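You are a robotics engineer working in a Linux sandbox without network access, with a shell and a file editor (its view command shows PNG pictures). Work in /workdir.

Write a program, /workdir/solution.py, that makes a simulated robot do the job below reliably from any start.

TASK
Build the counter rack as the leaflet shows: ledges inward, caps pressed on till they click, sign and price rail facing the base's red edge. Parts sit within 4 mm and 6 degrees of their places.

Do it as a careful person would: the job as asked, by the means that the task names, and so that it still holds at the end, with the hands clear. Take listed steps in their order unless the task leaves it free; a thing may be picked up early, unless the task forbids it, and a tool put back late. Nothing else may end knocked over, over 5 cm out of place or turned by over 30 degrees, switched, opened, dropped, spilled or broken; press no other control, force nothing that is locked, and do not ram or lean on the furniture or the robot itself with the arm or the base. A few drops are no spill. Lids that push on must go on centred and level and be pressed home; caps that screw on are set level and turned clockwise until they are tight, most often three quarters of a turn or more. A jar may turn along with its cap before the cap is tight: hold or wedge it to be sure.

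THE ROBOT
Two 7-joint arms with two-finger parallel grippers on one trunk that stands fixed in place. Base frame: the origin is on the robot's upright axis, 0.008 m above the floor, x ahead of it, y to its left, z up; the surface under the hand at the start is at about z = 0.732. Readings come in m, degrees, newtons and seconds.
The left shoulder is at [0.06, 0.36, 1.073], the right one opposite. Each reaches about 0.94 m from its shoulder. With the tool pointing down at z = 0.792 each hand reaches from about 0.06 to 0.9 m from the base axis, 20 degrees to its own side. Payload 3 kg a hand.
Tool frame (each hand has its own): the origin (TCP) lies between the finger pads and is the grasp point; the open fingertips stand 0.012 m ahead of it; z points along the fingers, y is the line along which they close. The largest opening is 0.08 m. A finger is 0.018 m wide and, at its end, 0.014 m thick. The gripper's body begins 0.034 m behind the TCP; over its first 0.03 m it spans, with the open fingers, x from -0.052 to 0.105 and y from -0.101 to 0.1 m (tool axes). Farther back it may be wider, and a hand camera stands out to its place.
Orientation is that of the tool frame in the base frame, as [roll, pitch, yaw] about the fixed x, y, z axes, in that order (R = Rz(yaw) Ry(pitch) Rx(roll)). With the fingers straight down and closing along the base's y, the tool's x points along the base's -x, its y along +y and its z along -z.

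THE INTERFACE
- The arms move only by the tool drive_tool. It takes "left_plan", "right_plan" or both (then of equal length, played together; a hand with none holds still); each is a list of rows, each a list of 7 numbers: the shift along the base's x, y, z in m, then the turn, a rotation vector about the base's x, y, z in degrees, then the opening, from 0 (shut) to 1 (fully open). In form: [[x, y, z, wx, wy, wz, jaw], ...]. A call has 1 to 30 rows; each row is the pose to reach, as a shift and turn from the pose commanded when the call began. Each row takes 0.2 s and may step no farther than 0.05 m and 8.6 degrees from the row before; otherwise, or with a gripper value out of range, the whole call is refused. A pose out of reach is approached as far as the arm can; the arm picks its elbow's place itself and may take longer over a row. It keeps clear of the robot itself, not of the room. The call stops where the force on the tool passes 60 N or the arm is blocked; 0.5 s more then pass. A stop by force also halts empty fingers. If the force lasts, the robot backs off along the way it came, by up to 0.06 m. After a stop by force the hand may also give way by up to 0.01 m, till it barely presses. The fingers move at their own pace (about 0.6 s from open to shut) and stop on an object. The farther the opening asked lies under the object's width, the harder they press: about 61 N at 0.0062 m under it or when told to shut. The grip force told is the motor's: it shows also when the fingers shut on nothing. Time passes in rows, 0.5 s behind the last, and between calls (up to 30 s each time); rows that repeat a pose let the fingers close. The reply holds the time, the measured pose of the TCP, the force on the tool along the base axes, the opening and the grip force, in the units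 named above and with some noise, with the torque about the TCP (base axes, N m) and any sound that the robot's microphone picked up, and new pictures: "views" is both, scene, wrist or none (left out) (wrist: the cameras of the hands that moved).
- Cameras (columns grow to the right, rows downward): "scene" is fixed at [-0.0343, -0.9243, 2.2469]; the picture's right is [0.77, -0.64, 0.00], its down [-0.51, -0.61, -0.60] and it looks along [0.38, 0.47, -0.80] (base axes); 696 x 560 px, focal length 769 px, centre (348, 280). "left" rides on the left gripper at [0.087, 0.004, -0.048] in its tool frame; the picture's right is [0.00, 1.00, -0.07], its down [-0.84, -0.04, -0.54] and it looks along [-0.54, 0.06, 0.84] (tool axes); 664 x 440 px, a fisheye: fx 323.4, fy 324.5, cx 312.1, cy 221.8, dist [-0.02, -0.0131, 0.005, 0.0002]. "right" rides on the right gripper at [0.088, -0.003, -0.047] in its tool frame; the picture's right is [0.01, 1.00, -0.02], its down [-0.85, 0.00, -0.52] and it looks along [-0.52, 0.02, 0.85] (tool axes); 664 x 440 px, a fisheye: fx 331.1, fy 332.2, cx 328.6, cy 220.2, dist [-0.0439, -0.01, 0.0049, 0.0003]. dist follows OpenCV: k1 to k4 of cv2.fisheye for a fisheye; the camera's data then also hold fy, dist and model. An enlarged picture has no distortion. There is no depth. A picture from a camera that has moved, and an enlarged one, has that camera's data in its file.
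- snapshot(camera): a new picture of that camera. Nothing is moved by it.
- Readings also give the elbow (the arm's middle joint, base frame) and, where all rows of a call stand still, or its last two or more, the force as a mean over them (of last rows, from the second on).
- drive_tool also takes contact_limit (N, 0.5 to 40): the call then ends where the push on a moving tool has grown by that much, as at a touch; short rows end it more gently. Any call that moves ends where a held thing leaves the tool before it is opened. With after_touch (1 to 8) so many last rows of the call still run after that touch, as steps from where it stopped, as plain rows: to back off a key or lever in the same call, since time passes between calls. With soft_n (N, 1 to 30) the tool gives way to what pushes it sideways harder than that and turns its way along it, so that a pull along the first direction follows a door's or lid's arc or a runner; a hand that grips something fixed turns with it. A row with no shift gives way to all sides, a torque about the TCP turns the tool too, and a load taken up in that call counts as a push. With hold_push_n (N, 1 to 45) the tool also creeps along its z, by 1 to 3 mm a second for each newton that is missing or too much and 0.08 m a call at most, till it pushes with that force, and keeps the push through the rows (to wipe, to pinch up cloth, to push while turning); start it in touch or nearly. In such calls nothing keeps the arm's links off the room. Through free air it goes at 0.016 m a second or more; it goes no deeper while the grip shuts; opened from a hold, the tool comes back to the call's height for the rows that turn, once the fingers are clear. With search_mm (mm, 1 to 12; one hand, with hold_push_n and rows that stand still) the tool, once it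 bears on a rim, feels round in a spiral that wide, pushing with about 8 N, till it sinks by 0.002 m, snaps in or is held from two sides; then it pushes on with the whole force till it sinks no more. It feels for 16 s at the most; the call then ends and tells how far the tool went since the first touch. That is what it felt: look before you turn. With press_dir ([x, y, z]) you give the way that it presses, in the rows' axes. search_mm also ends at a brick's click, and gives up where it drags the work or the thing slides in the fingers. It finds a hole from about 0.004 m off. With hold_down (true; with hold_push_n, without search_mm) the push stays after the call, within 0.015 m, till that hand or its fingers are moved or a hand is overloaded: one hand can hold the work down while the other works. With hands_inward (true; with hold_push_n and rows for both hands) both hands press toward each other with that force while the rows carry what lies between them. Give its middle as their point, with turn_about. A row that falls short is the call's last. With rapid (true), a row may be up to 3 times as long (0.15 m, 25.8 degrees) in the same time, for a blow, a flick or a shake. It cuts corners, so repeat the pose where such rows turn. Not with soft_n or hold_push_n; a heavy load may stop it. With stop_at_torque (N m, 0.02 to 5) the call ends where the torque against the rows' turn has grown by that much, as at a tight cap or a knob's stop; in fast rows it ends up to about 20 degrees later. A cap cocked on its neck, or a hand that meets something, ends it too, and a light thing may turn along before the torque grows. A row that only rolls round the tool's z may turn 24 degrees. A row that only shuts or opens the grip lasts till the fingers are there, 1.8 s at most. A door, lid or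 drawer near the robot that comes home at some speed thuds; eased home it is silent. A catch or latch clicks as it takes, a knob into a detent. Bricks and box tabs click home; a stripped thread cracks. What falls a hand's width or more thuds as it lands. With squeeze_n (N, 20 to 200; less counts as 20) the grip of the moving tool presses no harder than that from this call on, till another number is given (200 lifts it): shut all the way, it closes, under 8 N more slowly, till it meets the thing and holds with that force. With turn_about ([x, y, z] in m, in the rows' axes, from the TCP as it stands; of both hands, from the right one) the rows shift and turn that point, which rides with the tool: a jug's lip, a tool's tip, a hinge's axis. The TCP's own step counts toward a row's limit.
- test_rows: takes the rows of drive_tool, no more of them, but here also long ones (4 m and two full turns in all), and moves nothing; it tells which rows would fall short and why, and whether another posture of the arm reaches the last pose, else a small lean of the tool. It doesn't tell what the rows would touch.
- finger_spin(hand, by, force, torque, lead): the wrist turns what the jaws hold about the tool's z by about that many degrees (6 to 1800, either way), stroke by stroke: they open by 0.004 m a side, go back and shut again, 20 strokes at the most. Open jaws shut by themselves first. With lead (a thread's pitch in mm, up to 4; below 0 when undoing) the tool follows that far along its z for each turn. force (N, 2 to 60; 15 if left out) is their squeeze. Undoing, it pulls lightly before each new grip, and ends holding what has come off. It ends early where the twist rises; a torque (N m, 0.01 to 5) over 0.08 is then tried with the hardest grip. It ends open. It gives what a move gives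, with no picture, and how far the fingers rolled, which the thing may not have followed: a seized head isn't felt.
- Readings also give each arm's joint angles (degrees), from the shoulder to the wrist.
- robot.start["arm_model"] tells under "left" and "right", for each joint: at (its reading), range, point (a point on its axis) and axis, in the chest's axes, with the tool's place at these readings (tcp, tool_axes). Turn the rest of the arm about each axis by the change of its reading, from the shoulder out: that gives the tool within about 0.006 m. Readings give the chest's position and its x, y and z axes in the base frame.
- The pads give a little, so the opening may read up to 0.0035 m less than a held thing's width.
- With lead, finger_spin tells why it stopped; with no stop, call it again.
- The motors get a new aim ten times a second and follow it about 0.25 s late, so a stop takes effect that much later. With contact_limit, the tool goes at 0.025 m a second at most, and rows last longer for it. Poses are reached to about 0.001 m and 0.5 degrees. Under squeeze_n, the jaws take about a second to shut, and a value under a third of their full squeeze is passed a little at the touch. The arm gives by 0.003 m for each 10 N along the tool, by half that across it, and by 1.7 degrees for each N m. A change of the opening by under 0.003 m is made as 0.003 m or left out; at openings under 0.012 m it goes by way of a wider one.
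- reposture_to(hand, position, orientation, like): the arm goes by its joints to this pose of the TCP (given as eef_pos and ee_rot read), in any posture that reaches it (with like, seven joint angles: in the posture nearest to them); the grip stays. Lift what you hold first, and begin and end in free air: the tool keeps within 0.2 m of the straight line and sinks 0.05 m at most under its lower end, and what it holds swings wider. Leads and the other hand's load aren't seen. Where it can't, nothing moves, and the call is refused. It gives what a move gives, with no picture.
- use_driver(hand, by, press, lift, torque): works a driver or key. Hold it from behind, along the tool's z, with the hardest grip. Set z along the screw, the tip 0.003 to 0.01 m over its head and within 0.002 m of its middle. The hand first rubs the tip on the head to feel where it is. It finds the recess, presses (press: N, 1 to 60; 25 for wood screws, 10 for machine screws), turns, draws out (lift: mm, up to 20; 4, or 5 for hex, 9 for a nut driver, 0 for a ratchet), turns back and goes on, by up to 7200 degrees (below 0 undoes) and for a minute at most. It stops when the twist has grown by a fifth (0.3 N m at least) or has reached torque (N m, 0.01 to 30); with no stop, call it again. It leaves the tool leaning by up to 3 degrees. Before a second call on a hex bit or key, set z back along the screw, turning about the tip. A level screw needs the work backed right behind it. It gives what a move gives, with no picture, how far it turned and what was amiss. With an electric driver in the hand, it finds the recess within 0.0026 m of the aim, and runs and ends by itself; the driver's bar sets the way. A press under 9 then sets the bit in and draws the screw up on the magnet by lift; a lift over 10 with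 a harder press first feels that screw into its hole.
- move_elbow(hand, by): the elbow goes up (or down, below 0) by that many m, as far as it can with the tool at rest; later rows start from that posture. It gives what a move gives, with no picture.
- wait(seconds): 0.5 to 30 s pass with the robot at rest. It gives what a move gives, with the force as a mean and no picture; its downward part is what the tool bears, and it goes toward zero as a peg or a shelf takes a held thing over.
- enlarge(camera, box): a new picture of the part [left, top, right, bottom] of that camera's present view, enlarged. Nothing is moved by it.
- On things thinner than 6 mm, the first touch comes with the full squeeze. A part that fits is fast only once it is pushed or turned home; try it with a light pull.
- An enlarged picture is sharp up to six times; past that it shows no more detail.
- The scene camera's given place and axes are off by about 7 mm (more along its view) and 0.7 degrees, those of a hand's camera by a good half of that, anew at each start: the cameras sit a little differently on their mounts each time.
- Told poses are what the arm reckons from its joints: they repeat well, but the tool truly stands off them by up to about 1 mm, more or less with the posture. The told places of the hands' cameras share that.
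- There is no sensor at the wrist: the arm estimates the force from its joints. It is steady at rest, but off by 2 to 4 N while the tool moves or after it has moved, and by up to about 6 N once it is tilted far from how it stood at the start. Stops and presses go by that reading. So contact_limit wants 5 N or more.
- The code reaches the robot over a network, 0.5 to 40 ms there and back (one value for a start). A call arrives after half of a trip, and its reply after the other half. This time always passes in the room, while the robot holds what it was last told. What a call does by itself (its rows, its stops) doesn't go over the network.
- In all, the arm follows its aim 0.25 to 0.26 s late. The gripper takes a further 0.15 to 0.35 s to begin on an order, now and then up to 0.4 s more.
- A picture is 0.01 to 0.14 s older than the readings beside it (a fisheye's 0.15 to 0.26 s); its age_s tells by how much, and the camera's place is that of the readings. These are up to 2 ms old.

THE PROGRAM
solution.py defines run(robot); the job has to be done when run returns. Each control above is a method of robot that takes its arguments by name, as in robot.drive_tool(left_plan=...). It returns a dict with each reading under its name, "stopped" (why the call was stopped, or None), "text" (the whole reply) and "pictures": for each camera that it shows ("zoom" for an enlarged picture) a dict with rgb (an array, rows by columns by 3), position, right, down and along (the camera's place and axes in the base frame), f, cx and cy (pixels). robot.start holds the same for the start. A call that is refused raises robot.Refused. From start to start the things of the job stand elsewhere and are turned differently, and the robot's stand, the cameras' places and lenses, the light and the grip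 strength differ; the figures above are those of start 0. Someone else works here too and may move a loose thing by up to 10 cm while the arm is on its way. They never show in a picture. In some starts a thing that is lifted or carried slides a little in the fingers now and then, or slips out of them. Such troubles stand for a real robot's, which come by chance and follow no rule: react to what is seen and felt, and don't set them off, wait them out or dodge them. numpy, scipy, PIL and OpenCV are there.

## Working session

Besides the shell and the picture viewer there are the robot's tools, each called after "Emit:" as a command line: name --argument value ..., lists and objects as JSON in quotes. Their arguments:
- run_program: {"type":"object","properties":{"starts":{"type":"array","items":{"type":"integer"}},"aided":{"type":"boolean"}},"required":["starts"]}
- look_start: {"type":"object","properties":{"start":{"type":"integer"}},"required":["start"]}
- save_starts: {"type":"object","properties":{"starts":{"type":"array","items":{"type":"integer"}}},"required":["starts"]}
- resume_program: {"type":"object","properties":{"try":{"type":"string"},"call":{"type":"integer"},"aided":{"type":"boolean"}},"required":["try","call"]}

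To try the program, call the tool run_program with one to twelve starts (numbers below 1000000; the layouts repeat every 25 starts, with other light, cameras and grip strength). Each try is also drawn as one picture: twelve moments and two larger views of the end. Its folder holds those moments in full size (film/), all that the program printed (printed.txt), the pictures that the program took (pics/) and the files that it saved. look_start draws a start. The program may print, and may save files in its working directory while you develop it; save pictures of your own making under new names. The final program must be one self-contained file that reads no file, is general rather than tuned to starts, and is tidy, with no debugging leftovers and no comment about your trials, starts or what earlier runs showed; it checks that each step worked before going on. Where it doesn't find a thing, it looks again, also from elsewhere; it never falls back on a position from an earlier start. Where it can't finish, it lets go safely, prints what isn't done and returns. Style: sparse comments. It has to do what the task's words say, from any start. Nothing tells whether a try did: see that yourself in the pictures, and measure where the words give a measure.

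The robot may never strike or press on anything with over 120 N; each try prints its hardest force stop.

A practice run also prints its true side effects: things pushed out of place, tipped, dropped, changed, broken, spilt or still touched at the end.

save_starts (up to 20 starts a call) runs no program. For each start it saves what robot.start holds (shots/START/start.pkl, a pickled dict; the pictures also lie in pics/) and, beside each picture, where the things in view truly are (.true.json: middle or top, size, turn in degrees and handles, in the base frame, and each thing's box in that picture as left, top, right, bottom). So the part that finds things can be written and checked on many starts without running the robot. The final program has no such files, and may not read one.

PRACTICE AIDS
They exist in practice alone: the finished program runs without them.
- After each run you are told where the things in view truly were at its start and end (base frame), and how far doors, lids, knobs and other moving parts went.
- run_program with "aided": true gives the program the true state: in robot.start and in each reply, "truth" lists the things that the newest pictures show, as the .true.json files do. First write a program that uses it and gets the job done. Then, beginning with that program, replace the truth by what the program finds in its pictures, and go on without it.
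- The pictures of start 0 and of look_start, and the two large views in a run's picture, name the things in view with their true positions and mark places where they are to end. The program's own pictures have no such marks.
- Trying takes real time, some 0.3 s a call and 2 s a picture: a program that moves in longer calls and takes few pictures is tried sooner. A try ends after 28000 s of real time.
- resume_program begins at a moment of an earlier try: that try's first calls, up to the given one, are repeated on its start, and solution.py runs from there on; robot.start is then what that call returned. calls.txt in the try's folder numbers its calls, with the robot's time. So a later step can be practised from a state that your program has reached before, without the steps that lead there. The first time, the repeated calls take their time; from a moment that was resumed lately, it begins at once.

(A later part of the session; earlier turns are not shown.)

```bash
cd /workdir && cat src/d_arm.py src/e_plan.py
```

```text
# ---------------------------------------------------------------- arms

DOWN = pose(np.diag([-1.0, 1.0, -1.0]))


def tool_pose(at, yaw=0.0, pitch=0.0, roll=0.0):
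    """Fingers down and the camera toward the robot at zero; pitch lifts the camera's side."""
    return upright(*at, yaw) @ DOWN @ turn(EY, pitch) @ turn(EX, roll)


def lean_and_yaw(T):
    axis = np.cross(-EZ, T[:3, 2])
    lean = unit(axis) * np.arctan2(np.linalg.norm(axis), -T[2, 2])
    return lean, yaw_of(twist([0, 0, 0, *-lean]) @ T @ DOWN)


def fingers(tool, width):
    return [Thing(FINGER, tool @ turn(EZ, side) @ shift(y=width / 2)) for side in (0, 180)]


def drive_arms(robot, plans, **options):
    """Plays each arm's poses as rows; returns why the arms stopped short, or None."""
    for row in range(0, max(map(len, plans.values())), 30):
        parts = {arm: poses[row:row + 30] for arm, poses in plans.items()}
        reply = robot.drive_tool(**{f"{arm.hand}_plan": arm.rows(part) for arm, part in parts.items()}, **options)
        stopped = reply["stopped"] or ("out of reach" if "out of reach" in reply["text"] else None)
        for arm, part in parts.items():
            arm.read(reply)
            arm.aim = arm.pose if stopped else part[-1]
            arm.check_hold()
        if stopped:
            return stopped
    return None


class Arm:
    def __init__(self, robot, hand):
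        self.robot, self.hand = robot, hand
        start = robot.start
        model = start["arm_model"][hand]
        chest = pose(np.transpose(start["chest axes"]), start["chest position"])
        self.points, self.axes = apply(chest, model["point"]), np.array(model["axis"]) @ chest[:3, :3].T
        self.rest, self.spin_range = np.array(model["at"]), model["range"][6]
        self.offsets = np.zeros(7)
        self.held, self.grip, self.heard, self.lookout = None, np.eye(4), "", None
        self.read(start)
        self.aim, self.jaw = self.pose, self.width
        self.shoulder, elbow, wrist = self.points[[0, 3, 5]]
        self.upper, self.fore = np.linalg.norm(elbow - self.shoulder), np.linalg.norm(wrist - elbow)
        self.droop = np.arccos(abs(unit(wrist - elbow) @ self.axes[4]))
        wrist = apply(inv(self.pose), wrist)
        self.crank, self.neck = np.hypot(*wrist[:2]), -wrist[2]
        self.sense = np.sign(self.axes[6] @ self.pose[:3, 2])
        self.side = np.sign(self.shoulder[1])
        self.lens = View(start["pictures"][hand])
        self.bracket = inv(self.pose) @ self.lens.told
        self.tune(np.eye(4), np.zeros(7))

    def tune(self, mount, offsets):
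        self.mount, self.offsets = mount, offsets
        self.body = Kind("hand", hand_pieces(self.camera))

    def read(self, reply):
        def own(name):
            return np.array(reply[f"{self.hand}_{name}"], float)

        told = pose(Rotation.from_euler("xyz", own("ee_rot"), degrees=True).as_matrix(), own("eef_pos"))
        self.force, self.width = own("contact_force"), float(own("gripper_width"))
        T, self.screws = np.eye(4), np.zeros((7, 6))
        for k, angle in enumerate(own("joint angles") - self.rest):
            axis = T[:3, :3] @ self.axes[k]
            self.screws[k] = *np.cross(apply(T, self.points[k]), axis), *axis
            T = T @ pose(at=self.points[k]) @ turn(self.axes[k], angle) @ pose(at=-self.points[k])
        self.told, self.reply = told, reply
        self.heard += reply["text"]
        if self.held:
            self.held.pose = self.pose @ self.grip

    def check_hold(self):
        if self.held and self.width < MM:
            thing, self.held = self.held, None
            thing.lost = True
            raise Trouble(f"a {thing.kind.name} slipped out of the fingers")

    @property
    def pose(self):
        return twist(self.offsets @ self.screws) @ self.told

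    @property
    def camera(self):
        return self.bracket @ self.mount

    def posture(self, poses):
        """Elbow, wrist, spare reach (m), bend of the wrist and last joint's angle, with the elbow up."""
        poses = np.reshape(poses, (-1, 4, 4))
        z = poses[:, :3, 2]
        flange = poses[:, :3, 3] - self.neck * z
        forearm = unit(unit(flange - self.shoulder) - 0.4 * EZ)
        for _ in range(4):
            back = -unit(forearm - (forearm * z).sum(1, keepdims=True) * z)
            wrist = flange + self.crank * back
            span = np.linalg.norm(wrist - self.shoulder, axis=1, keepdims=True)
            out = (wrist - self.shoulder) / span
            up = unit(EZ - out[:, 2:] * out)
            rise = np.arccos(np.clip((self.fore ** 2 + span ** 2 - self.upper ** 2) / (2 * self.fore * span), -1, 1))
            elbow = wrist - self.fore * (np.cos(rise) * out - np.sin(rise) * up)
            forearm = np.cos(rise + self.droop) * out - np.sin(rise + self.droop) * up
        bend = np.degrees(np.arccos(np.clip((forearm * z).sum(1), -1, 1)))
        x = poses[:, :3, 0]
        spin = self.sense * np.degrees(np.arctan2((np.cross(back, x) * z).sum(1), (back * x).sum(1)))
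        middle = np.mean(self.spin_range)
        return elbow, wrist, self.upper + self.fore - span[:, 0], bend, middle + wrap(spin - middle)

    def strain(self, poses):
        """0 for a comfortable pose, 1 at the limit of what the arm can do."""
        _, _, spare, bend, spin = self.posture(poses)
        room = np.minimum(spin - self.spin_range[0], self.spin_range[1] - spin)
        return np.max([0 * spare, (0.04 - spare) / 0.034, (spare - 0.38) / 0.06, (32 - bend) / 18,
                       (bend - 120) / 35, (28 - room) / 20], axis=0)

    def between(self, A, B, step, angle, eased=False):
        """Poses from A (left out) to B, turning the way round that the last joint allows."""
        (lean_a, yaw_a), (lean_b, yaw_b) = lean_and_yaw(A), lean_and_yaw(B)
        spun = -self.sense * np.diff(self.posture([A, B])[4])[0]
        yaw = spun + wrap(yaw_b - yaw_a - spun)
        turned = abs(yaw) + np.degrees(np.linalg.norm(lean_b - lean_a))
        n = max(1, int(np.ceil(max(apart(A, B)[0] / step, turned / angle))))
        far = apart(A, B)[0] > 5 * MM or turned > 2
        paces = [0.3, 0.7] + [1] * (n - 2) + [0.6, 0.25] if eased and far else [1] * n
        return [twist([*(A[:3, 3] + k * (B - A)[:3, 3]), *(lean_a + k * (lean_b - lean_a))])
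                @ turn(EZ, yaw_a + k * yaw) @ DOWN for k in np.cumsum(paces) / sum(paces)]

    def hand_parts(self, tool, width):
        return [Thing(self.body, tool), *fingers(tool, width)]

    def limbs(self, tool):
        (elbow,), (wrist,) = self.posture(tool)[:2]
        return [Thing(kind, pose(Rotation.align_vectors(end - wrist, EZ)[0].as_matrix(), wrist))
                for kind, end in ((WRIST, apply(tool, -self.neck * EZ)), (FOREARM, elbow))]

    @property
    def parts(self):
        return self.hand_parts(self.pose, self.width) + self.limbs(self.pose)

    def rows(self, poses):
        return np.array([[*(T - self.aim)[:3, 3], *np.degrees(rotvec(T[:3, :3] @ self.aim[:3, :3].T)),
                          np.clip(self.jaw / 0.08, 0, 1)] for T in poses]).tolist()

    def drive(self, poses, **options):
        return drive_arms(self.robot, {self: poses}, **options)

    def go(self, *goals, step=0.035):
        legs = [(A, B) for A, B in zip((self.aim, *goals), goals) if not np.allclose(A, B)]
        stopped = self.drive([T for A, B in legs for T in self.between(A, B, step, 7.5, eased=True)])
        if stopped:
            raise Trouble(f"the {self.hand} arm stopped on its way ({stopped})")

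    def feel(self, goal, limit=8, step=4 * MM, **options):
        """Goes slowly, and tells whether a touch ended the move."""
        return bool(self.drive(self.between(self.aim, goal, step, 2), contact_limit=limit, **options))

    def trim(self, within=0.6 * MM):
        """Takes out what the tool, or the far corners of what it holds, stand off their aim."""
        goal = self.aim
        points = self.held.moved(self.grip).corners if self.held else box(0.03, 0.03, 0.0)
        for _ in range(3):
            miss = (np.abs(apply(goal, points) - apply(self.pose, points)) * (1, 1, 0.4)).max()
            if miss < within:
                break
            gain = 1.0 if miss > 1.5 * MM else 0.55
            turned = rotvec(goal[:3, :3] @ self.pose[:3, :3].T)
            step = twist(gain * np.append((goal - self.pose)[:3, 3], turned))
            if self.drive([pose(step[:3, :3] @ self.aim[:3, :3], self.aim[:3, 3] + step[:3, 3])]):
                return
        self.aim = goal

    def set_jaw(self, width, **options):
        self.jaw = width
        return self.drive([self.aim], **options)

    def open_wide(self):
        if not self.held and self.jaw < 0.08:
            self.set_jaw(0.08)

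    def take_hold(self, thing, grasp):
        off = inv(self.pose) @ thing.pose @ grasp.tool
        self.held = thing
        self.grip = twist(np.append(off[:3, 3], rotvec(off[:3, :3])) * (1, 0, 1, 0, 1, 0)) @ grasp.grip

    def let_go(self):
        self.held = None
        self.set_jaw(opening(max(self.width, 5 * MM)))

    @property
    def hold(self):
        return Grasp(inv(self.grip), self.grip, self.width, 0)

    @property
    def heard_click(self):
        return bool(re.search("heard:.*(snap|click)", self.heard))

    def stands_at(self, T):
        return T is not None and np.all(np.less(apart(self.aim, T), (0.01, 3)))

    def rest_for(self, seconds=0.5):
        self.read(self.robot.wait(seconds=seconds))
        self.check_hold()

    def viewpoint(self, target, distance, yaw=0.0, pitch=0.0, roll=0.0):
        """Tool pose from which the camera looks at the target."""
        T = tool_pose((0, 0, 0), yaw, pitch, roll)
        return pose(at=target - apply(T @ self.camera, distance * EZ)) @ T

    def look(self, points=None, size=380, margin=15):
        """An enlarged picture round the points, or of the middle of the camera's view."""
        lens = self.lens
        lens.told = self.pose @ self.bracket
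        lens.correct(self.mount)
        low, high = lens.c - size / 2, lens.c + size / 2
        if points is not None:
            uv = np.clip(lens.project(points), lens.c - 235, lens.c + 235)
            low, high = uv.min(0) - margin, uv.max(0) + margin
            grow = np.maximum(110 - (high - low), 0) / 2
            low, high = low - grow, high + grow
        low, high = np.clip(low, 0, lens.size - 40), np.clip(high, 40, lens.size)
        reply = self.robot.enlarge(camera=self.hand, box=[int(k) for k in (*low, *high)])
        self.heard += reply["text"]
        view = View(reply["pictures"]["zoom"], self.hand, self.pose, self.width, self.screws)
        view.correct(self.mount, self.offsets)
        return view


# ---------------------------------------------------------------- planning

AMPLE = 25 * MM


class Bench:
    """The top's height, and its sides as rows of outward normal and distance."""

    def __init__(self, level, sides):
        self.level, self.sides = level, np.array(sides)

    def margin(self, points):
        """How far inside the top's edges the points are."""
        return (self.sides[:, 2] - points[..., :2] @ self.sides[:, :2].T).min(-1)


class Room:
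    """What a hand and its load have to keep clear of."""

    def __init__(self, things, bench=None):
        cloud = np.concatenate([[-EZ], *(thing.world(thing.kind.skin) for thing in things)])
        self.cloud, self.bench = np.ascontiguousarray(cloud[np.argsort(cloud[:, 2])].T), bench

    def near(self, corners, margin=AMPLE):
        low, high = corners.min(0) - margin, corners.max(0) + margin
        x, y, _ = above = self.cloud[:, np.searchsorted(self.cloud[2], low[2]):]
        return above[:, (x > low[0]) & (x < high[0]) & (y > low[1]) & (y < high[1])].T

    def gap(self, thing):
        corners = thing.corners
        points = self.near(corners)
        nearest = thing.kind.gaps(thing.local(points)).min() if len(points) else AMPLE
        return min(nearest, corners[:, 2].min() - self.bench.level if self.bench else AMPLE, AMPLE)

    def finger_gap(self, tool, width):
        return min(map(self.gap, fingers(tool, width)))

    def hand_gap(self, arm, tool):
        return min(map(self.gap, [Thing(arm.body, tool), *arm.limbs(tool)]))

    def arm_gap(self, arm, tool):
        """The least gap of the arm and its load; the bench's edge counts as a wall for the load's middle."""
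        gap = min(self.hand_gap(arm, tool), self.finger_gap(tool, max(arm.jaw, arm.width)))
        if arm.held:
            load = arm.held.moved(tool @ arm.grip)
            gap = min(gap, self.gap(load), max(self.bench.margin(load.centre), 0) + 7 * MM)
        return gap

    def route(self, arm, start, goal):
        """Corner poses of a short, clear way to the goal, or None."""
        ends = [(T, self.arm_gap(arm, T) - 1.5 * MM) for T in (start, goal)]
        limit = max(1.0, *arm.strain([start, goal]) + 0.02)

        def clear(A, B, margin):
            poses = arm.between(A, B, 0.015, 5)
            return arm.strain(poses).max() <= limit and all(
                self.arm_gap(arm, T) >= min(margin, *(gap + 10 * margin * apart(T, end)[0] for end, gap in ends))
                for T in poses[::3] + poses[1::3] + poses[2::3])

        def corners(T):
            inward = unit((arm.shoulder - T[:3, 3]) * (1, 1, 0))
            return [pose(at=up * EZ + back * inward) @ T for up in (0, 0.04, 0.08, 0.12, 0.17, 0.23, 0.3)
                    for back in (0, 0.05, 0.14) if not up or T[2, 3] + up < self.bench.level + 0.46]

        def length(*way):
            return sum(np.linalg.norm((A - B)[:3, 3]) + 0.02 * np.any(A != B) for A, B in zip(way, way[1:]))

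        firsts, lasts = corners(start), corners(goal)
        pairs = sorted(np.ndindex(len(firsts), len(lasts)), key=lambda k: length(start, firsts[k[0]], lasts[k[1]], goal))
        for margin in (20 * MM, 6 * MM):
            leaves = functools.cache(lambda i: clear(start, firsts[i], margin))
            arrives = functools.cache(lambda j: clear(lasts[j], goal, margin))
            for i, j in pairs:
                if leaves(i) and arrives(j) and clear(firsts[i], lasts[j], margin):
                    return [firsts[i], lasts[j], goal]
        return None


# tool: where the tool goes, in the thing's frame. grip: the thing in the tool's frame once the pads have squared it.
Grasp = namedtuple("Grasp", "tool grip width cost")


@functools.cache
def grasps_for(kind, scale):
    grasps = []

    def add(x, y, z, yaws, width, pitches, cost=0.0, roll=0):
        for yaw, pitch in itertools.product(yaws, pitches):
            at = np.array([x, y, z]) * MM * scale
            tool, squared = (tool_pose(at, yaw, pitch, k) @ shift(z=-7 * MM) for k in (roll, 0))
            beyond_view = apply(inv(squared), kind.corners * scale)[:, 0].max() > 0.082
            grasps.append(Grasp(tool, inv(squared), width * MM * scale,
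                                cost + abs(x + y) / 80 + (abs(pitch) + 3 * abs(roll)) / 40 + 1.5 * beyond_view))

    if kind in (LONG, SHORT):
        spots = range(-96, 97, 12) if kind is LONG else (0, *(side * x for x in range(16, 50, 3) for side in (-1, 1)))
        for x, (z, cost) in itertools.product(spots, ((14, 0), (19, 0.4), (22, 1), (24, 2))):
            add(x, 0, z, (0, 180), 5, range(-30, 31, 10 if kind is LONG else 5), cost)
    elif kind is POST:
        for z, cost in ((160, 0), (163, 0.3)):
            add(0, 0, z, QUARTERS, 18, range(-45, 46, 5), cost)
        for z in (25, 85):
            add(0, 0, z, QUARTERS, 18, (-120, -90, 90, 120), 8)
    elif kind is BOARD:
        for y in (-20, 0, 20):
            add(0, y, 22, (90, 270), 12, range(-30, 31, 10))
    elif kind is CAP:
        for z, cost in ((8.5, 0), (11, 0.3)):
            add(0, 0, z, QUARTERS, 23.2, range(-50, 51, 5), cost)
    elif kind is BASE:
        for i, j in CORNERS:
            add(70 * i, 115 * j, 27, [-90 * j], 26.6, range(-20, 11, 10))
    else:
        middle, size = (k(kind.pieces[0], axis=0) / MM for k in (np.mean, np.ptp))
        top = middle[2] + size[2] / 2
        for x, roll in itertools.product(range(-70, 71, 10), range(-24, 25, 4)):
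            add(x, middle[1], top - (3 if roll or kind is RAIL else 10), (0, 180), size[1], range(-30, 31, 10), roll=roll)
    return grasps


def lying_grasps(thing):
    """Grasps from above, across a thing that lies in any way."""
    spans, grasps = np.ptp(thing.kind.pieces[0], axis=0), []
    for axis in thing.pose[:3, :3].T[(spans > 0.6 * spans.max()) & (np.abs(thing.pose[2, :3]) < 0.8)]:
        across = unit(np.cross(EZ, axis))
        frame = pose(np.column_stack([axis, across, np.cross(axis, across)]), thing.centre)
        points = apply(inv(frame), thing.world(thing.kind.skin))
        spots = np.arange(-6, 7) * 10 * MM
        for x in spots[np.abs(spots) < spans.max() / 2 - 6 * MM]:
            low, high = (k(points[np.abs(points[:, 0] - x) < 14 * MM], axis=0) for k in (np.min, np.max))
            for yaw, pitch in itertools.product((0, 180), range(-45, 46, 15)):
                tip = 5 * np.cos(np.radians(pitch)) + 9 * np.sin(np.radians(abs(pitch)))
                at = x, (low + high)[1] / 2, low[2] + (tip + 1) * MM
                tool = inv(thing.pose) @ frame @ tool_pose(at, yaw, pitch) @ shift(z=-7 * MM)
                width = (high - low)[1]
                grasps.append(Grasp(tool, inv(tool), width, abs(x) / 0.08 + abs(pitch) / 20 + width / 0.005))
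    return grasps


def opening(width, wide=False):
    return min(width + (13 if wide else 8) * MM, 0.08)


def crowding(gap, least, enough):
    """What a gap costs: nothing if it is enough, and no end under the least."""
    return np.inf if gap < least else 3 * max(0, (enough - gap) / (enough - least)) ** 2


def filled_in(way, step=12 * MM):
    """Poses all along a way that doesn't turn."""
    return np.concatenate([np.linspace(A, B, int(apart(A, B)[0] / step) + 2) for A, B in zip(way, way[1:])])


class Station:
    """A way that a thing is to be taken from or brought along, and what each grasp costs there."""

    def __init__(self, room, arm, grasps, way, squared=True, leeway=0.0):
        self.room, self.arm, self.grasps, self.leeway = room, arm, grasps, leeway
        self.tools = np.array(way)[None] @ np.array([inv(g.grip) if squared else g.tool for g in grasps])[:, None]
        strain = arm.strain(self.tools).reshape(len(grasps), -1).max(1)
        self.effort = np.where(strain < 0.95 + 30 * leeway, 2 * strain ** 3, np.inf)
        self.crowding = functools.cache(self.crowding)

    def crowding(self, k):
        hand, tips = self.room.hand_gap(self.arm, self.tools[k, -1]), AMPLE
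        for tool in filled_in(self.tools[k, ::-1]):
            hand = min(hand, self.room.gap(Thing(self.arm.body, tool)))
            tips = min(tips, self.room.finger_gap(tool, opening(self.grasps[k].width)))
            cost = crowding(hand + self.leeway, 1.5 * MM, 8 * MM) + crowding(tips + self.leeway, 0.8 * MM, 3 * MM)
            if cost == np.inf:
                break
        return cost


class Meeting:
    """Where one hand can pass its load to the other, and what each of the taker's grasps costs there."""

    ATTITUDES = Rotation.random(1200, random_state=1).as_matrix()

    def __init__(self, spots, giver, hold, taker, grasps):
        self.giver, self.hold, self.taker, self.grasps = giver, hold, taker, grasps
        self.effort, self.hand = np.zeros(len(grasps)), Room(giver.hand_parts(inv(hold.grip), opening(hold.width)))
        places = np.array([pose(R) for R in self.ATTITUDES])
        places = np.concatenate([pose(at=spot) @ places for spot, _ in spots])
        cost = np.repeat([cost for _, cost in spots], len(self.ATTITUDES)) + self.unease(giver, places @ inv(hold.grip))
        self.places, self.cost = places[cost < np.inf], cost[cost < np.inf]
        self.crowding = functools.cache(self.crowding)

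    @staticmethod
    def unease(arm, tools):
        strain, (_, sideways, upward) = arm.strain(tools), tools[:, :3, 2].T
        return np.where((strain < 0.5) & (upward < 0.15), strain + (1 + upward) ** 2 + 0.5 * (1 + arm.side * sideways), np.inf)

    def ranked(self, grasp):
        cost = self.cost + self.unease(self.taker, self.places @ inv(grasp.grip))
        return [(cost[n], self.places[n]) for n in np.argsort(cost)[:150] if cost[n] < np.inf]

    def crowding(self, k):
        grasp = self.grasps[k]
        taken = Room(self.taker.hand_parts(inv(grasp.grip), grasp.width))
        gaps = []
        for (room, arm, hold), back in itertools.product(((self.hand, self.taker, grasp), (taken, self.giver, self.hold)),
                                                         (0, 0.015, 0.03, 0.05)):
            gaps.append([room.gap(part) for part in arm.hand_parts(inv(hold.grip) @ shift(z=-back), opening(hold.width))])
            hand, *tips = np.min(gaps, axis=0)
            cost = crowding(hand, 12 * MM, AMPLE) + crowding(min(tips), 1.5 * MM, 20 * MM)
            if cost == np.inf:
                return cost
        return cost + min([cost for cost, _ in self.ranked(grasp)], default=np.inf)


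def best_grasp(*stations):
    """Cost and the grasp that serves all the stations best; None if no grasp does."""
    grasps = stations[0].grasps
    floor = sum(station.effort for station in stations) + [grasp.cost for grasp in grasps]
    best = np.inf, None
    for k in np.argsort(floor):
        cost = floor[k]
        if cost >= best[0]:
            break
        for station in stations:
            cost += station.crowding(k) if cost < best[0] else 0
        if cost < best[0]:
            best = cost, grasps[k]
    return best
```

```bash
cd /workdir && cat src/f_rack.py src/g_cell.py
```

```text
# ---------------------------------------------------------------- the rack

SIDES = ("right", "rear", "left", "front")


class Seat:
    """A part's place in the rack. The way in is given as (outward, upward) in mm, and ends where it is let go."""

    def __init__(self, name, kind, place, steps):
        self.name, self.kind, self.place, self.steps = name, kind, place, steps
        self.thing = None

    def way(self, symmetry):
        return [raised(self.place(), up * MM) @ shift(y=-out * MM) @ symmetry for out, up in self.steps]

    def nearest(self, thing):
        return min((self.place() @ symmetry for symmetry in self.kind.symmetries), key=lambda T: apart(T, thing.pose)[1])

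    def holds(self, thing):
        place = thing.moved(self.nearest(thing))
        return (np.linalg.norm(thing.corners - place.corners, axis=1).max() < 4 * MM
                and apart(thing.pose, place.pose)[1] < 6)


class Rack:
    """The leaflet's steps, each a list of seats that are filled from one kind of part."""

    def __init__(self, base):
        self.base, fill = base, functools.partial
        way = [(0, 60), (0, 36), (0, 0)]
        self.posts = [Seat(f"post {k + 1}", POST, fill(base.frame, 70 * i, 115 * j, 12, 90 * k), way)
                      for k, (i, j) in enumerate(CORNERS)]
        self.steps = [self.posts]
        for tier, height in zip(("lower", "upper"), TIERS):
            beams = []
            for k, side in enumerate(SIDES):
                kind, out, drop = (LONG, 16, 0) if k % 2 else (SHORT, 35, 8)
                way = [(out, 150), (out, 23), (0, 23), (0, drop)] if tier == "lower" else [(0, 65), (0, 42), (0, 0)]
                beams.append(Seat(f"{tier} {side} beam", kind, fill(self.beam_place, k, height), way))
            way = [(0, up) for up in ((150, 130, 108, 18, 0) if tier == "lower" else (60, 39, 0))]
            self.steps += [beams[0::2], beams[1::2], [Seat(f"{tier} board", BOARD, fill(self.board_place, height), way)]]
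        way = [(0, 45), (0, 19), (0, 0)]
        self.carriers = beams[3], beams[1]
        self.steps += [[Seat(f"cap {k + 1}", CAP, fill(self.place_on, post, 166), [(0, 45), (0, 14), (0, 0)])
                        for k, post in enumerate(self.posts)],
                       [Seat("price rail", RAIL, fill(self.astride, beams[3], 0), way)],
                       [Seat("sign", SIGN, fill(self.astride, beams[1], 180), way)]]
        self.seats = sum(self.steps, [])

    @staticmethod
    def place_on(seat, height):
        return seat.thing.frame(z=height)

    @staticmethod
    def astride(seat, yaw):
        beam = seat.thing
        return upright(*beam.frame(z=22)[:2, 3], beam.frame(z=11)[2, 3], yaw_of(beam.pose) + yaw)

    def beam_place(self, k, height):
        a, b = (self.place_on(self.posts[n % 4], height + 20)[:3, 3] for n in (k, k + 1))
        return upright(*(a + b)[:2] / 2, self.base.frame(z=12 + height)[2, 3], np.degrees(np.arctan2(*(b - a)[1::-1])))

    def board_place(self, height):
        rear, front = (self.beam_place(k, height + 3) for k in (1, 3))
        return upright(*(rear + front)[:3, 3] / 2, yaw_of(rear) + wrap(yaw_of(front) - yaw_of(rear), 180) / 2)

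    @property
    def things(self):
        return [self.base, *(seat.thing for seat in self.seats if seat.thing)]

    @property
    def corners(self):
        return np.concatenate([thing.corners for thing in self.things])

    def open_seats(self):
        """The empty seats of the first step that is not complete."""
        return next(filter(None, ([seat for seat in step if not seat.thing] for step in self.steps)), [])

    def track(self, views, others, slack=3 * MM):
        """Fits the rack as one body; returns how well the views bear it out."""
        frame = self.things[:5]
        motion = fit_together(views, frame, np.array([1, 1, 0, 0, 0, 0.5]) * slack / MM, others, slack, self.base.pose)
        for thing in self.things[5:]:
            thing.pose = motion @ thing.pose
        return support(views, frame, others)

    def register(self, view, others):
        """Corrects the aim of a distant camera by the rack that it shows."""
        copies = [thing.moved(thing.pose) for thing in self.things]
        others = [other for other in others if other not in self.things] + copies[5:]
        view.pose = inv(fit_together([view], copies[:5], (0, 0, 0, 0.2, 0.2, 0), others, 3 * MM, view.pose)) @ view.pose

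    def take_up_play(self, views, others):
        """Fits how the posts lean in their sockets and the top beams in their pockets."""
        for seat in self.posts:
            if seat.thing:
                fit_pose(views, seat.thing, (0, 0, 0, 0.2, 0.2, 0.4), others, 2 * MM, seat.thing.frame(z=15))
        for seat in self.carriers:
            if seat.thing:
                fit_pose(views, seat.thing, (0.3, 0.3, 0, 0.5, 0, 0.1), others, 2 * MM)


def finished_rack(base):
    rack = Rack(base)
    for seat in rack.seats:
        seat.thing = Thing(seat.kind, seat.place(), base.scale)
    return rack


# ---------------------------------------------------------------- moving about and keeping stock

# Where a hand looks (x, y to its own side, height over the bench), from how far, and its yaw and pitch.
SURVEY = ((0.72, 0.52, 0, 0.45, 0, 10), (0.80, 0.47, 0.13, 0.38, 30, 0), (0.82, 0.38, 0.13, 0.38, 0, -3),
          (0.80, 0.33, 0.13, 0.38, -35, -3), (0.70, 0.22, 0, 0.48, 0, 20), (0.74, -0.02, 0, 0.45, -20, 3),
          (0.62, 0.10, 0, 0.34, -90, 25), (0.60, 0.22, 0, 0.36, -170, 25), (0.66, 0.32, 0, 0.42, -90, 0),
          (0.62, 0.34, 0, 0.36, 70, 15))
STOCK = ((POST, 4, 12), (LONG, 4, 0), (SHORT, 4, 0), (BOARD, 2, 0), (CAP, 4, 0), (RAIL, 1, 18), (SIGN, 1, 18))
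IN_REACH = (0.43, -0.85), (1.02, 0.75)
CLEAR = 0.55


class Cell:
    """The two arms, and what is known of the things on the bench."""

    def __init__(self, robot):
        self.robot, self.arms = robot, [Arm(robot, hand) for hand in HANDS]
        self.bench, self.scale = Bench(0.74, [(-1, 0, 0)]), 1.0
        self.stock, self.rack = [], None

    @property
    def things(self):
        return [thing for thing in self.stock if not thing.lost]

    @property
    def lost(self):
        return [thing for thing in self.stock if thing.lost]

    @property
    def loose(self):
        return [thing for thing in self.besides(*self.rack.things, *(arm.held for arm in self.arms)) if thing.kind.tint]

    def besides(self, *things):
        return [thing for thing in self.things if thing not in things]

    def other(self, arm):
        return self.arms[arm is self.arms[0]]

    def nearer_arm(self, point):
        return min(self.arms, key=lambda arm: np.linalg.norm(arm.shoulder - point) - bool(arm.held))

    def room(self, *without, parts=()):
        return Room([*self.besides(*without, *(arm.held for arm in self.arms)), *parts], self.bench)

    def follow(self, arm, goal):
        distance, angle = apart(arm.aim, arm.pose)
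        if distance > 2 * MM or angle > 1:
            arm.aim = arm.pose
        way = self.room(parts=self.other(arm).parts).route(arm, arm.aim, goal)
        if way is None:
            raise Trouble(f"the {arm.hand} arm has no clear way")
        arm.go(*way)

    def travel(self, arm, goal):
        other = self.other(arm)
        if other.jaw and not other.stands_at(other.lookout):
            self.park(other)
        self.follow(arm, goal)

    def park(self, arm):
        home = tool_pose((0.38, arm.side * 0.55, 1.1))
        if not arm.stands_at(home):
            self.follow(arm, home)

    def is_free(self, room, arm, tool):
        return min(room.finger_gap(tool, 0.08), room.arm_gap(arm, tool)) >= AMPLE

    def watch(self, arm, points):
        """Pictures of the points on the rack, from the hand itself and from the other one, which looks from aside."""
        other = self.other(arm)
        if not other.stands_at(other.lookout):
            target, room = self.rack.base.frame(z=160)[:3, 3], self.room(parts=arm.parts)
            poses = [other.viewpoint(target, distance, -other.side * yaw, pitch)
                     for yaw in (45, 55, 65, 75) for pitch in (-25, -15, -5) for distance in (0.52, 0.58)]
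            other.lookout = next((T for T in poses if other.strain(T) < 0.6 and self.is_free(room, other, T)), poses[-1])
            self.follow(other, other.lookout)
            other.open_wide()
        return self.look_together(arm, points)

    def look_together(self, arm, points):
        arm.rest_for()
        other = self.other(arm)
        other.read(arm.reply)
        near, far = arm.look(points), other.look(points)
        near.blockers, far.blockers = other.parts, arm.parts
        return [near, far]

    def glance(self, arm, points=None):
        arm.rest_for()
        return arm.look(points)

    def inspect(self, points, count=2, distance=0.25, arm=None):
        """Pictures of the points from several sides."""
        target, room, views = (points.min(0) + points.max(0)) / 2, self.room(), []
        arm = arm or self.nearer_arm(target)
        self.park(self.other(arm))
        poses = np.array([arm.viewpoint(target, distance * far, yaw, pitch)
                          for far in (1, 1.25, 1.6) for yaw in range(0, 360, 20) for pitch in (-15, 0, 15)])
        eyes = (poses @ arm.camera)[:, :3, 3] - target
        strain = arm.strain(poses)
        cost = np.where(strain < 0.7, strain / 3 + np.linalg.norm(eyes, axis=1) / distance - unit(eyes)[:, 2], np.inf)
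        while len(views) < count:
            spins = arm.posture(poses)[4] - arm.posture(arm.aim)[4]
            k = np.argmin(cost + np.abs(spins) / 250 + 2 * np.linalg.norm((poses - arm.aim)[:, :3, 3], axis=1))
            if cost[k] == np.inf:
                raise Trouble("there is no free place to look from")
            cost[k] = np.inf
            if self.is_free(room, arm, poses[k]):
                self.follow(arm, poses[k])
                arm.open_wide()
                views.append(self.glance(arm, points))
                cost += 3 * ramp(unit(eyes) @ unit(eyes[k]), 0.78, 1)
        return views

    def sweep(self):
        """Pictures of the whole bench."""
        views = []
        for arm in self.arms:
            self.park(self.other(arm))
            for x, y, z, distance, yaw, pitch in SURVEY:
                goal = arm.viewpoint(np.array([x, arm.side * y, self.bench.level + z]), distance, arm.side * yaw, pitch)
                if arm.strain(goal) < 1 and self.is_free(self.room(), arm, goal):
                    self.follow(arm, goal)
                    arm.open_wide()
                    views.append(self.glance(arm))
        return views

    def survey(self):
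        views, calibration = self.sweep(), Calibration(self.bench.level)
        calibration.improve(views, Chart(*IN_REACH, 1.4 * MM), 24, 1.5 * MM)
        chart = Chart(*IN_REACH, 2 * MM)
        bases = locate(chart, views, BASE, 0.98, calibration.level, least=0.2)
        if not bases:
            raise Trouble("the base is not in sight")
        base = bases[0]
        size_up(views, base, calibration.level)
        boards = locate(chart, views, BOARD, base.scale, calibration.level, 2, bases)
        calibration.improve(views, Chart(*IN_REACH, 0.8 * MM), 5, 0.2 * MM, bases + boards)
        for arm in self.arms:
            arm.tune(*calibration.errors(arm.hand))
        size_up(views, base, calibration.level)
        level, self.scale, self.rack = calibration.level, base.scale, Rack(base)
        self.stock = [base, *find_leaflet(views, base)]
        for kind, count, height in STOCK:
            found = locate(chart, views, kind, self.scale, level + height * MM * self.scale, count, self.things)
            if len(found) < count:
                raise Trouble(f"only {len(found)} of {count} found: {kind.name}")
            self.stock += found
            if kind is POST:
                middle = np.mean([post.pose[:2, 3] for post in found], axis=0)
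                self.stock.append(Thing(POST_STAND, upright(*middle, level, yaw_of(found[0].pose)), self.scale))
            if height:
                self.stock += [Thing(POST_CUP if kind is POST else SIGN_STAND, t.pose, self.scale) for t in found]
        self.bench = find_bench(views, level, self.loose)
        posts = [thing for thing in self.loose if thing.kind is POST]
        views = self.inspect(np.concatenate([post.corners for post in posts]), 2, 0.3)
        for post in posts * 2:
            self.confirm(views, post)

    def confirm(self, views, thing):
        """Refits a loose thing, also which way round it stands; False if the views don't show it there."""
        others = self.besides(thing)
        guesses = [thing.turned(EZ, yaw) for yaw in {POST: QUARTERS, LONG: (0, 180), SHORT: (0, 180)}.get(thing.kind, [0])]
        worth, best = best_fit(views, guesses, (2, 2, 0, 0, 0, 2), others, 3 * MM)
        print('   confirm',thing.kind.name,round(worth,2),(best.pose-thing.pose)[:2,3]*1e3,round(apart(thing.pose,best.pose)[1],2))
        if worth >= CLEAR:
            thing.pose = best.pose
        return worth >= CLEAR

    def search(self):
        for thing in self.lost:
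            centre = np.append(thing.centre[:2], self.bench.level)
            views = self.inspect(centre + box(0.2, 0.2, 0.0), 3, 0.36)
            if self.confirm(views, thing):
                thing.lost=False
                continue
            found = locate(Chart(centre - 0.3, centre + 0.3, 2 * MM), views, thing.kind, self.scale, self.bench.level, 1, self.things, thing.kind is not BASE)
            found = found or locate(Chart(*IN_REACH, 2 * MM), views+self.sweep(), thing.kind, self.scale, self.bench.level, 1, self.things, thing.kind is not BASE)
            if not found:
                raise RuntimeError(f"a {thing.kind.name} is lost")
            thing.pose,thing.lost = found[0].pose,False
            print('found',thing.kind.name,thing.centre,tilt_of(thing.pose))

    def check_seat(self, views, seat):
        """Whether the views show the seat's part sitting in it."""
        thing = seat.thing
        worth, seen = best_fit(views, [thing.moved(thing.pose)], (2, 2, 2, 1.5, 1.5, 1.5), self.besides(thing))
        D=inv(seat.nearest(seen))@seen.pose;print('   seated',seat.name,round(worth,2),D[:3,3]*1e3,np.degrees(rotvec(D[:3,:3])))
        return worth >= CLEAR and seat.holds(seen)

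    def check_rack(self, count=2):
        """Looks the rack over and refits it."""
        views = self.inspect(self.rack.corners, count, 0.3)
        before=self.rack.base.pose
        worth = self.rack.track(views, self.things, 8 * MM)
        print('   rack',round(worth,2),(self.rack.base.pose-before)[:2,3]*1e3,round(apart(self.rack.base.pose,before)[1],2))
        if worth < CLEAR:
            self.rack.base.lost = True
            raise Trouble("the rack is not where it was")
        self.rack.take_up_play(views, self.things)
        return views
```

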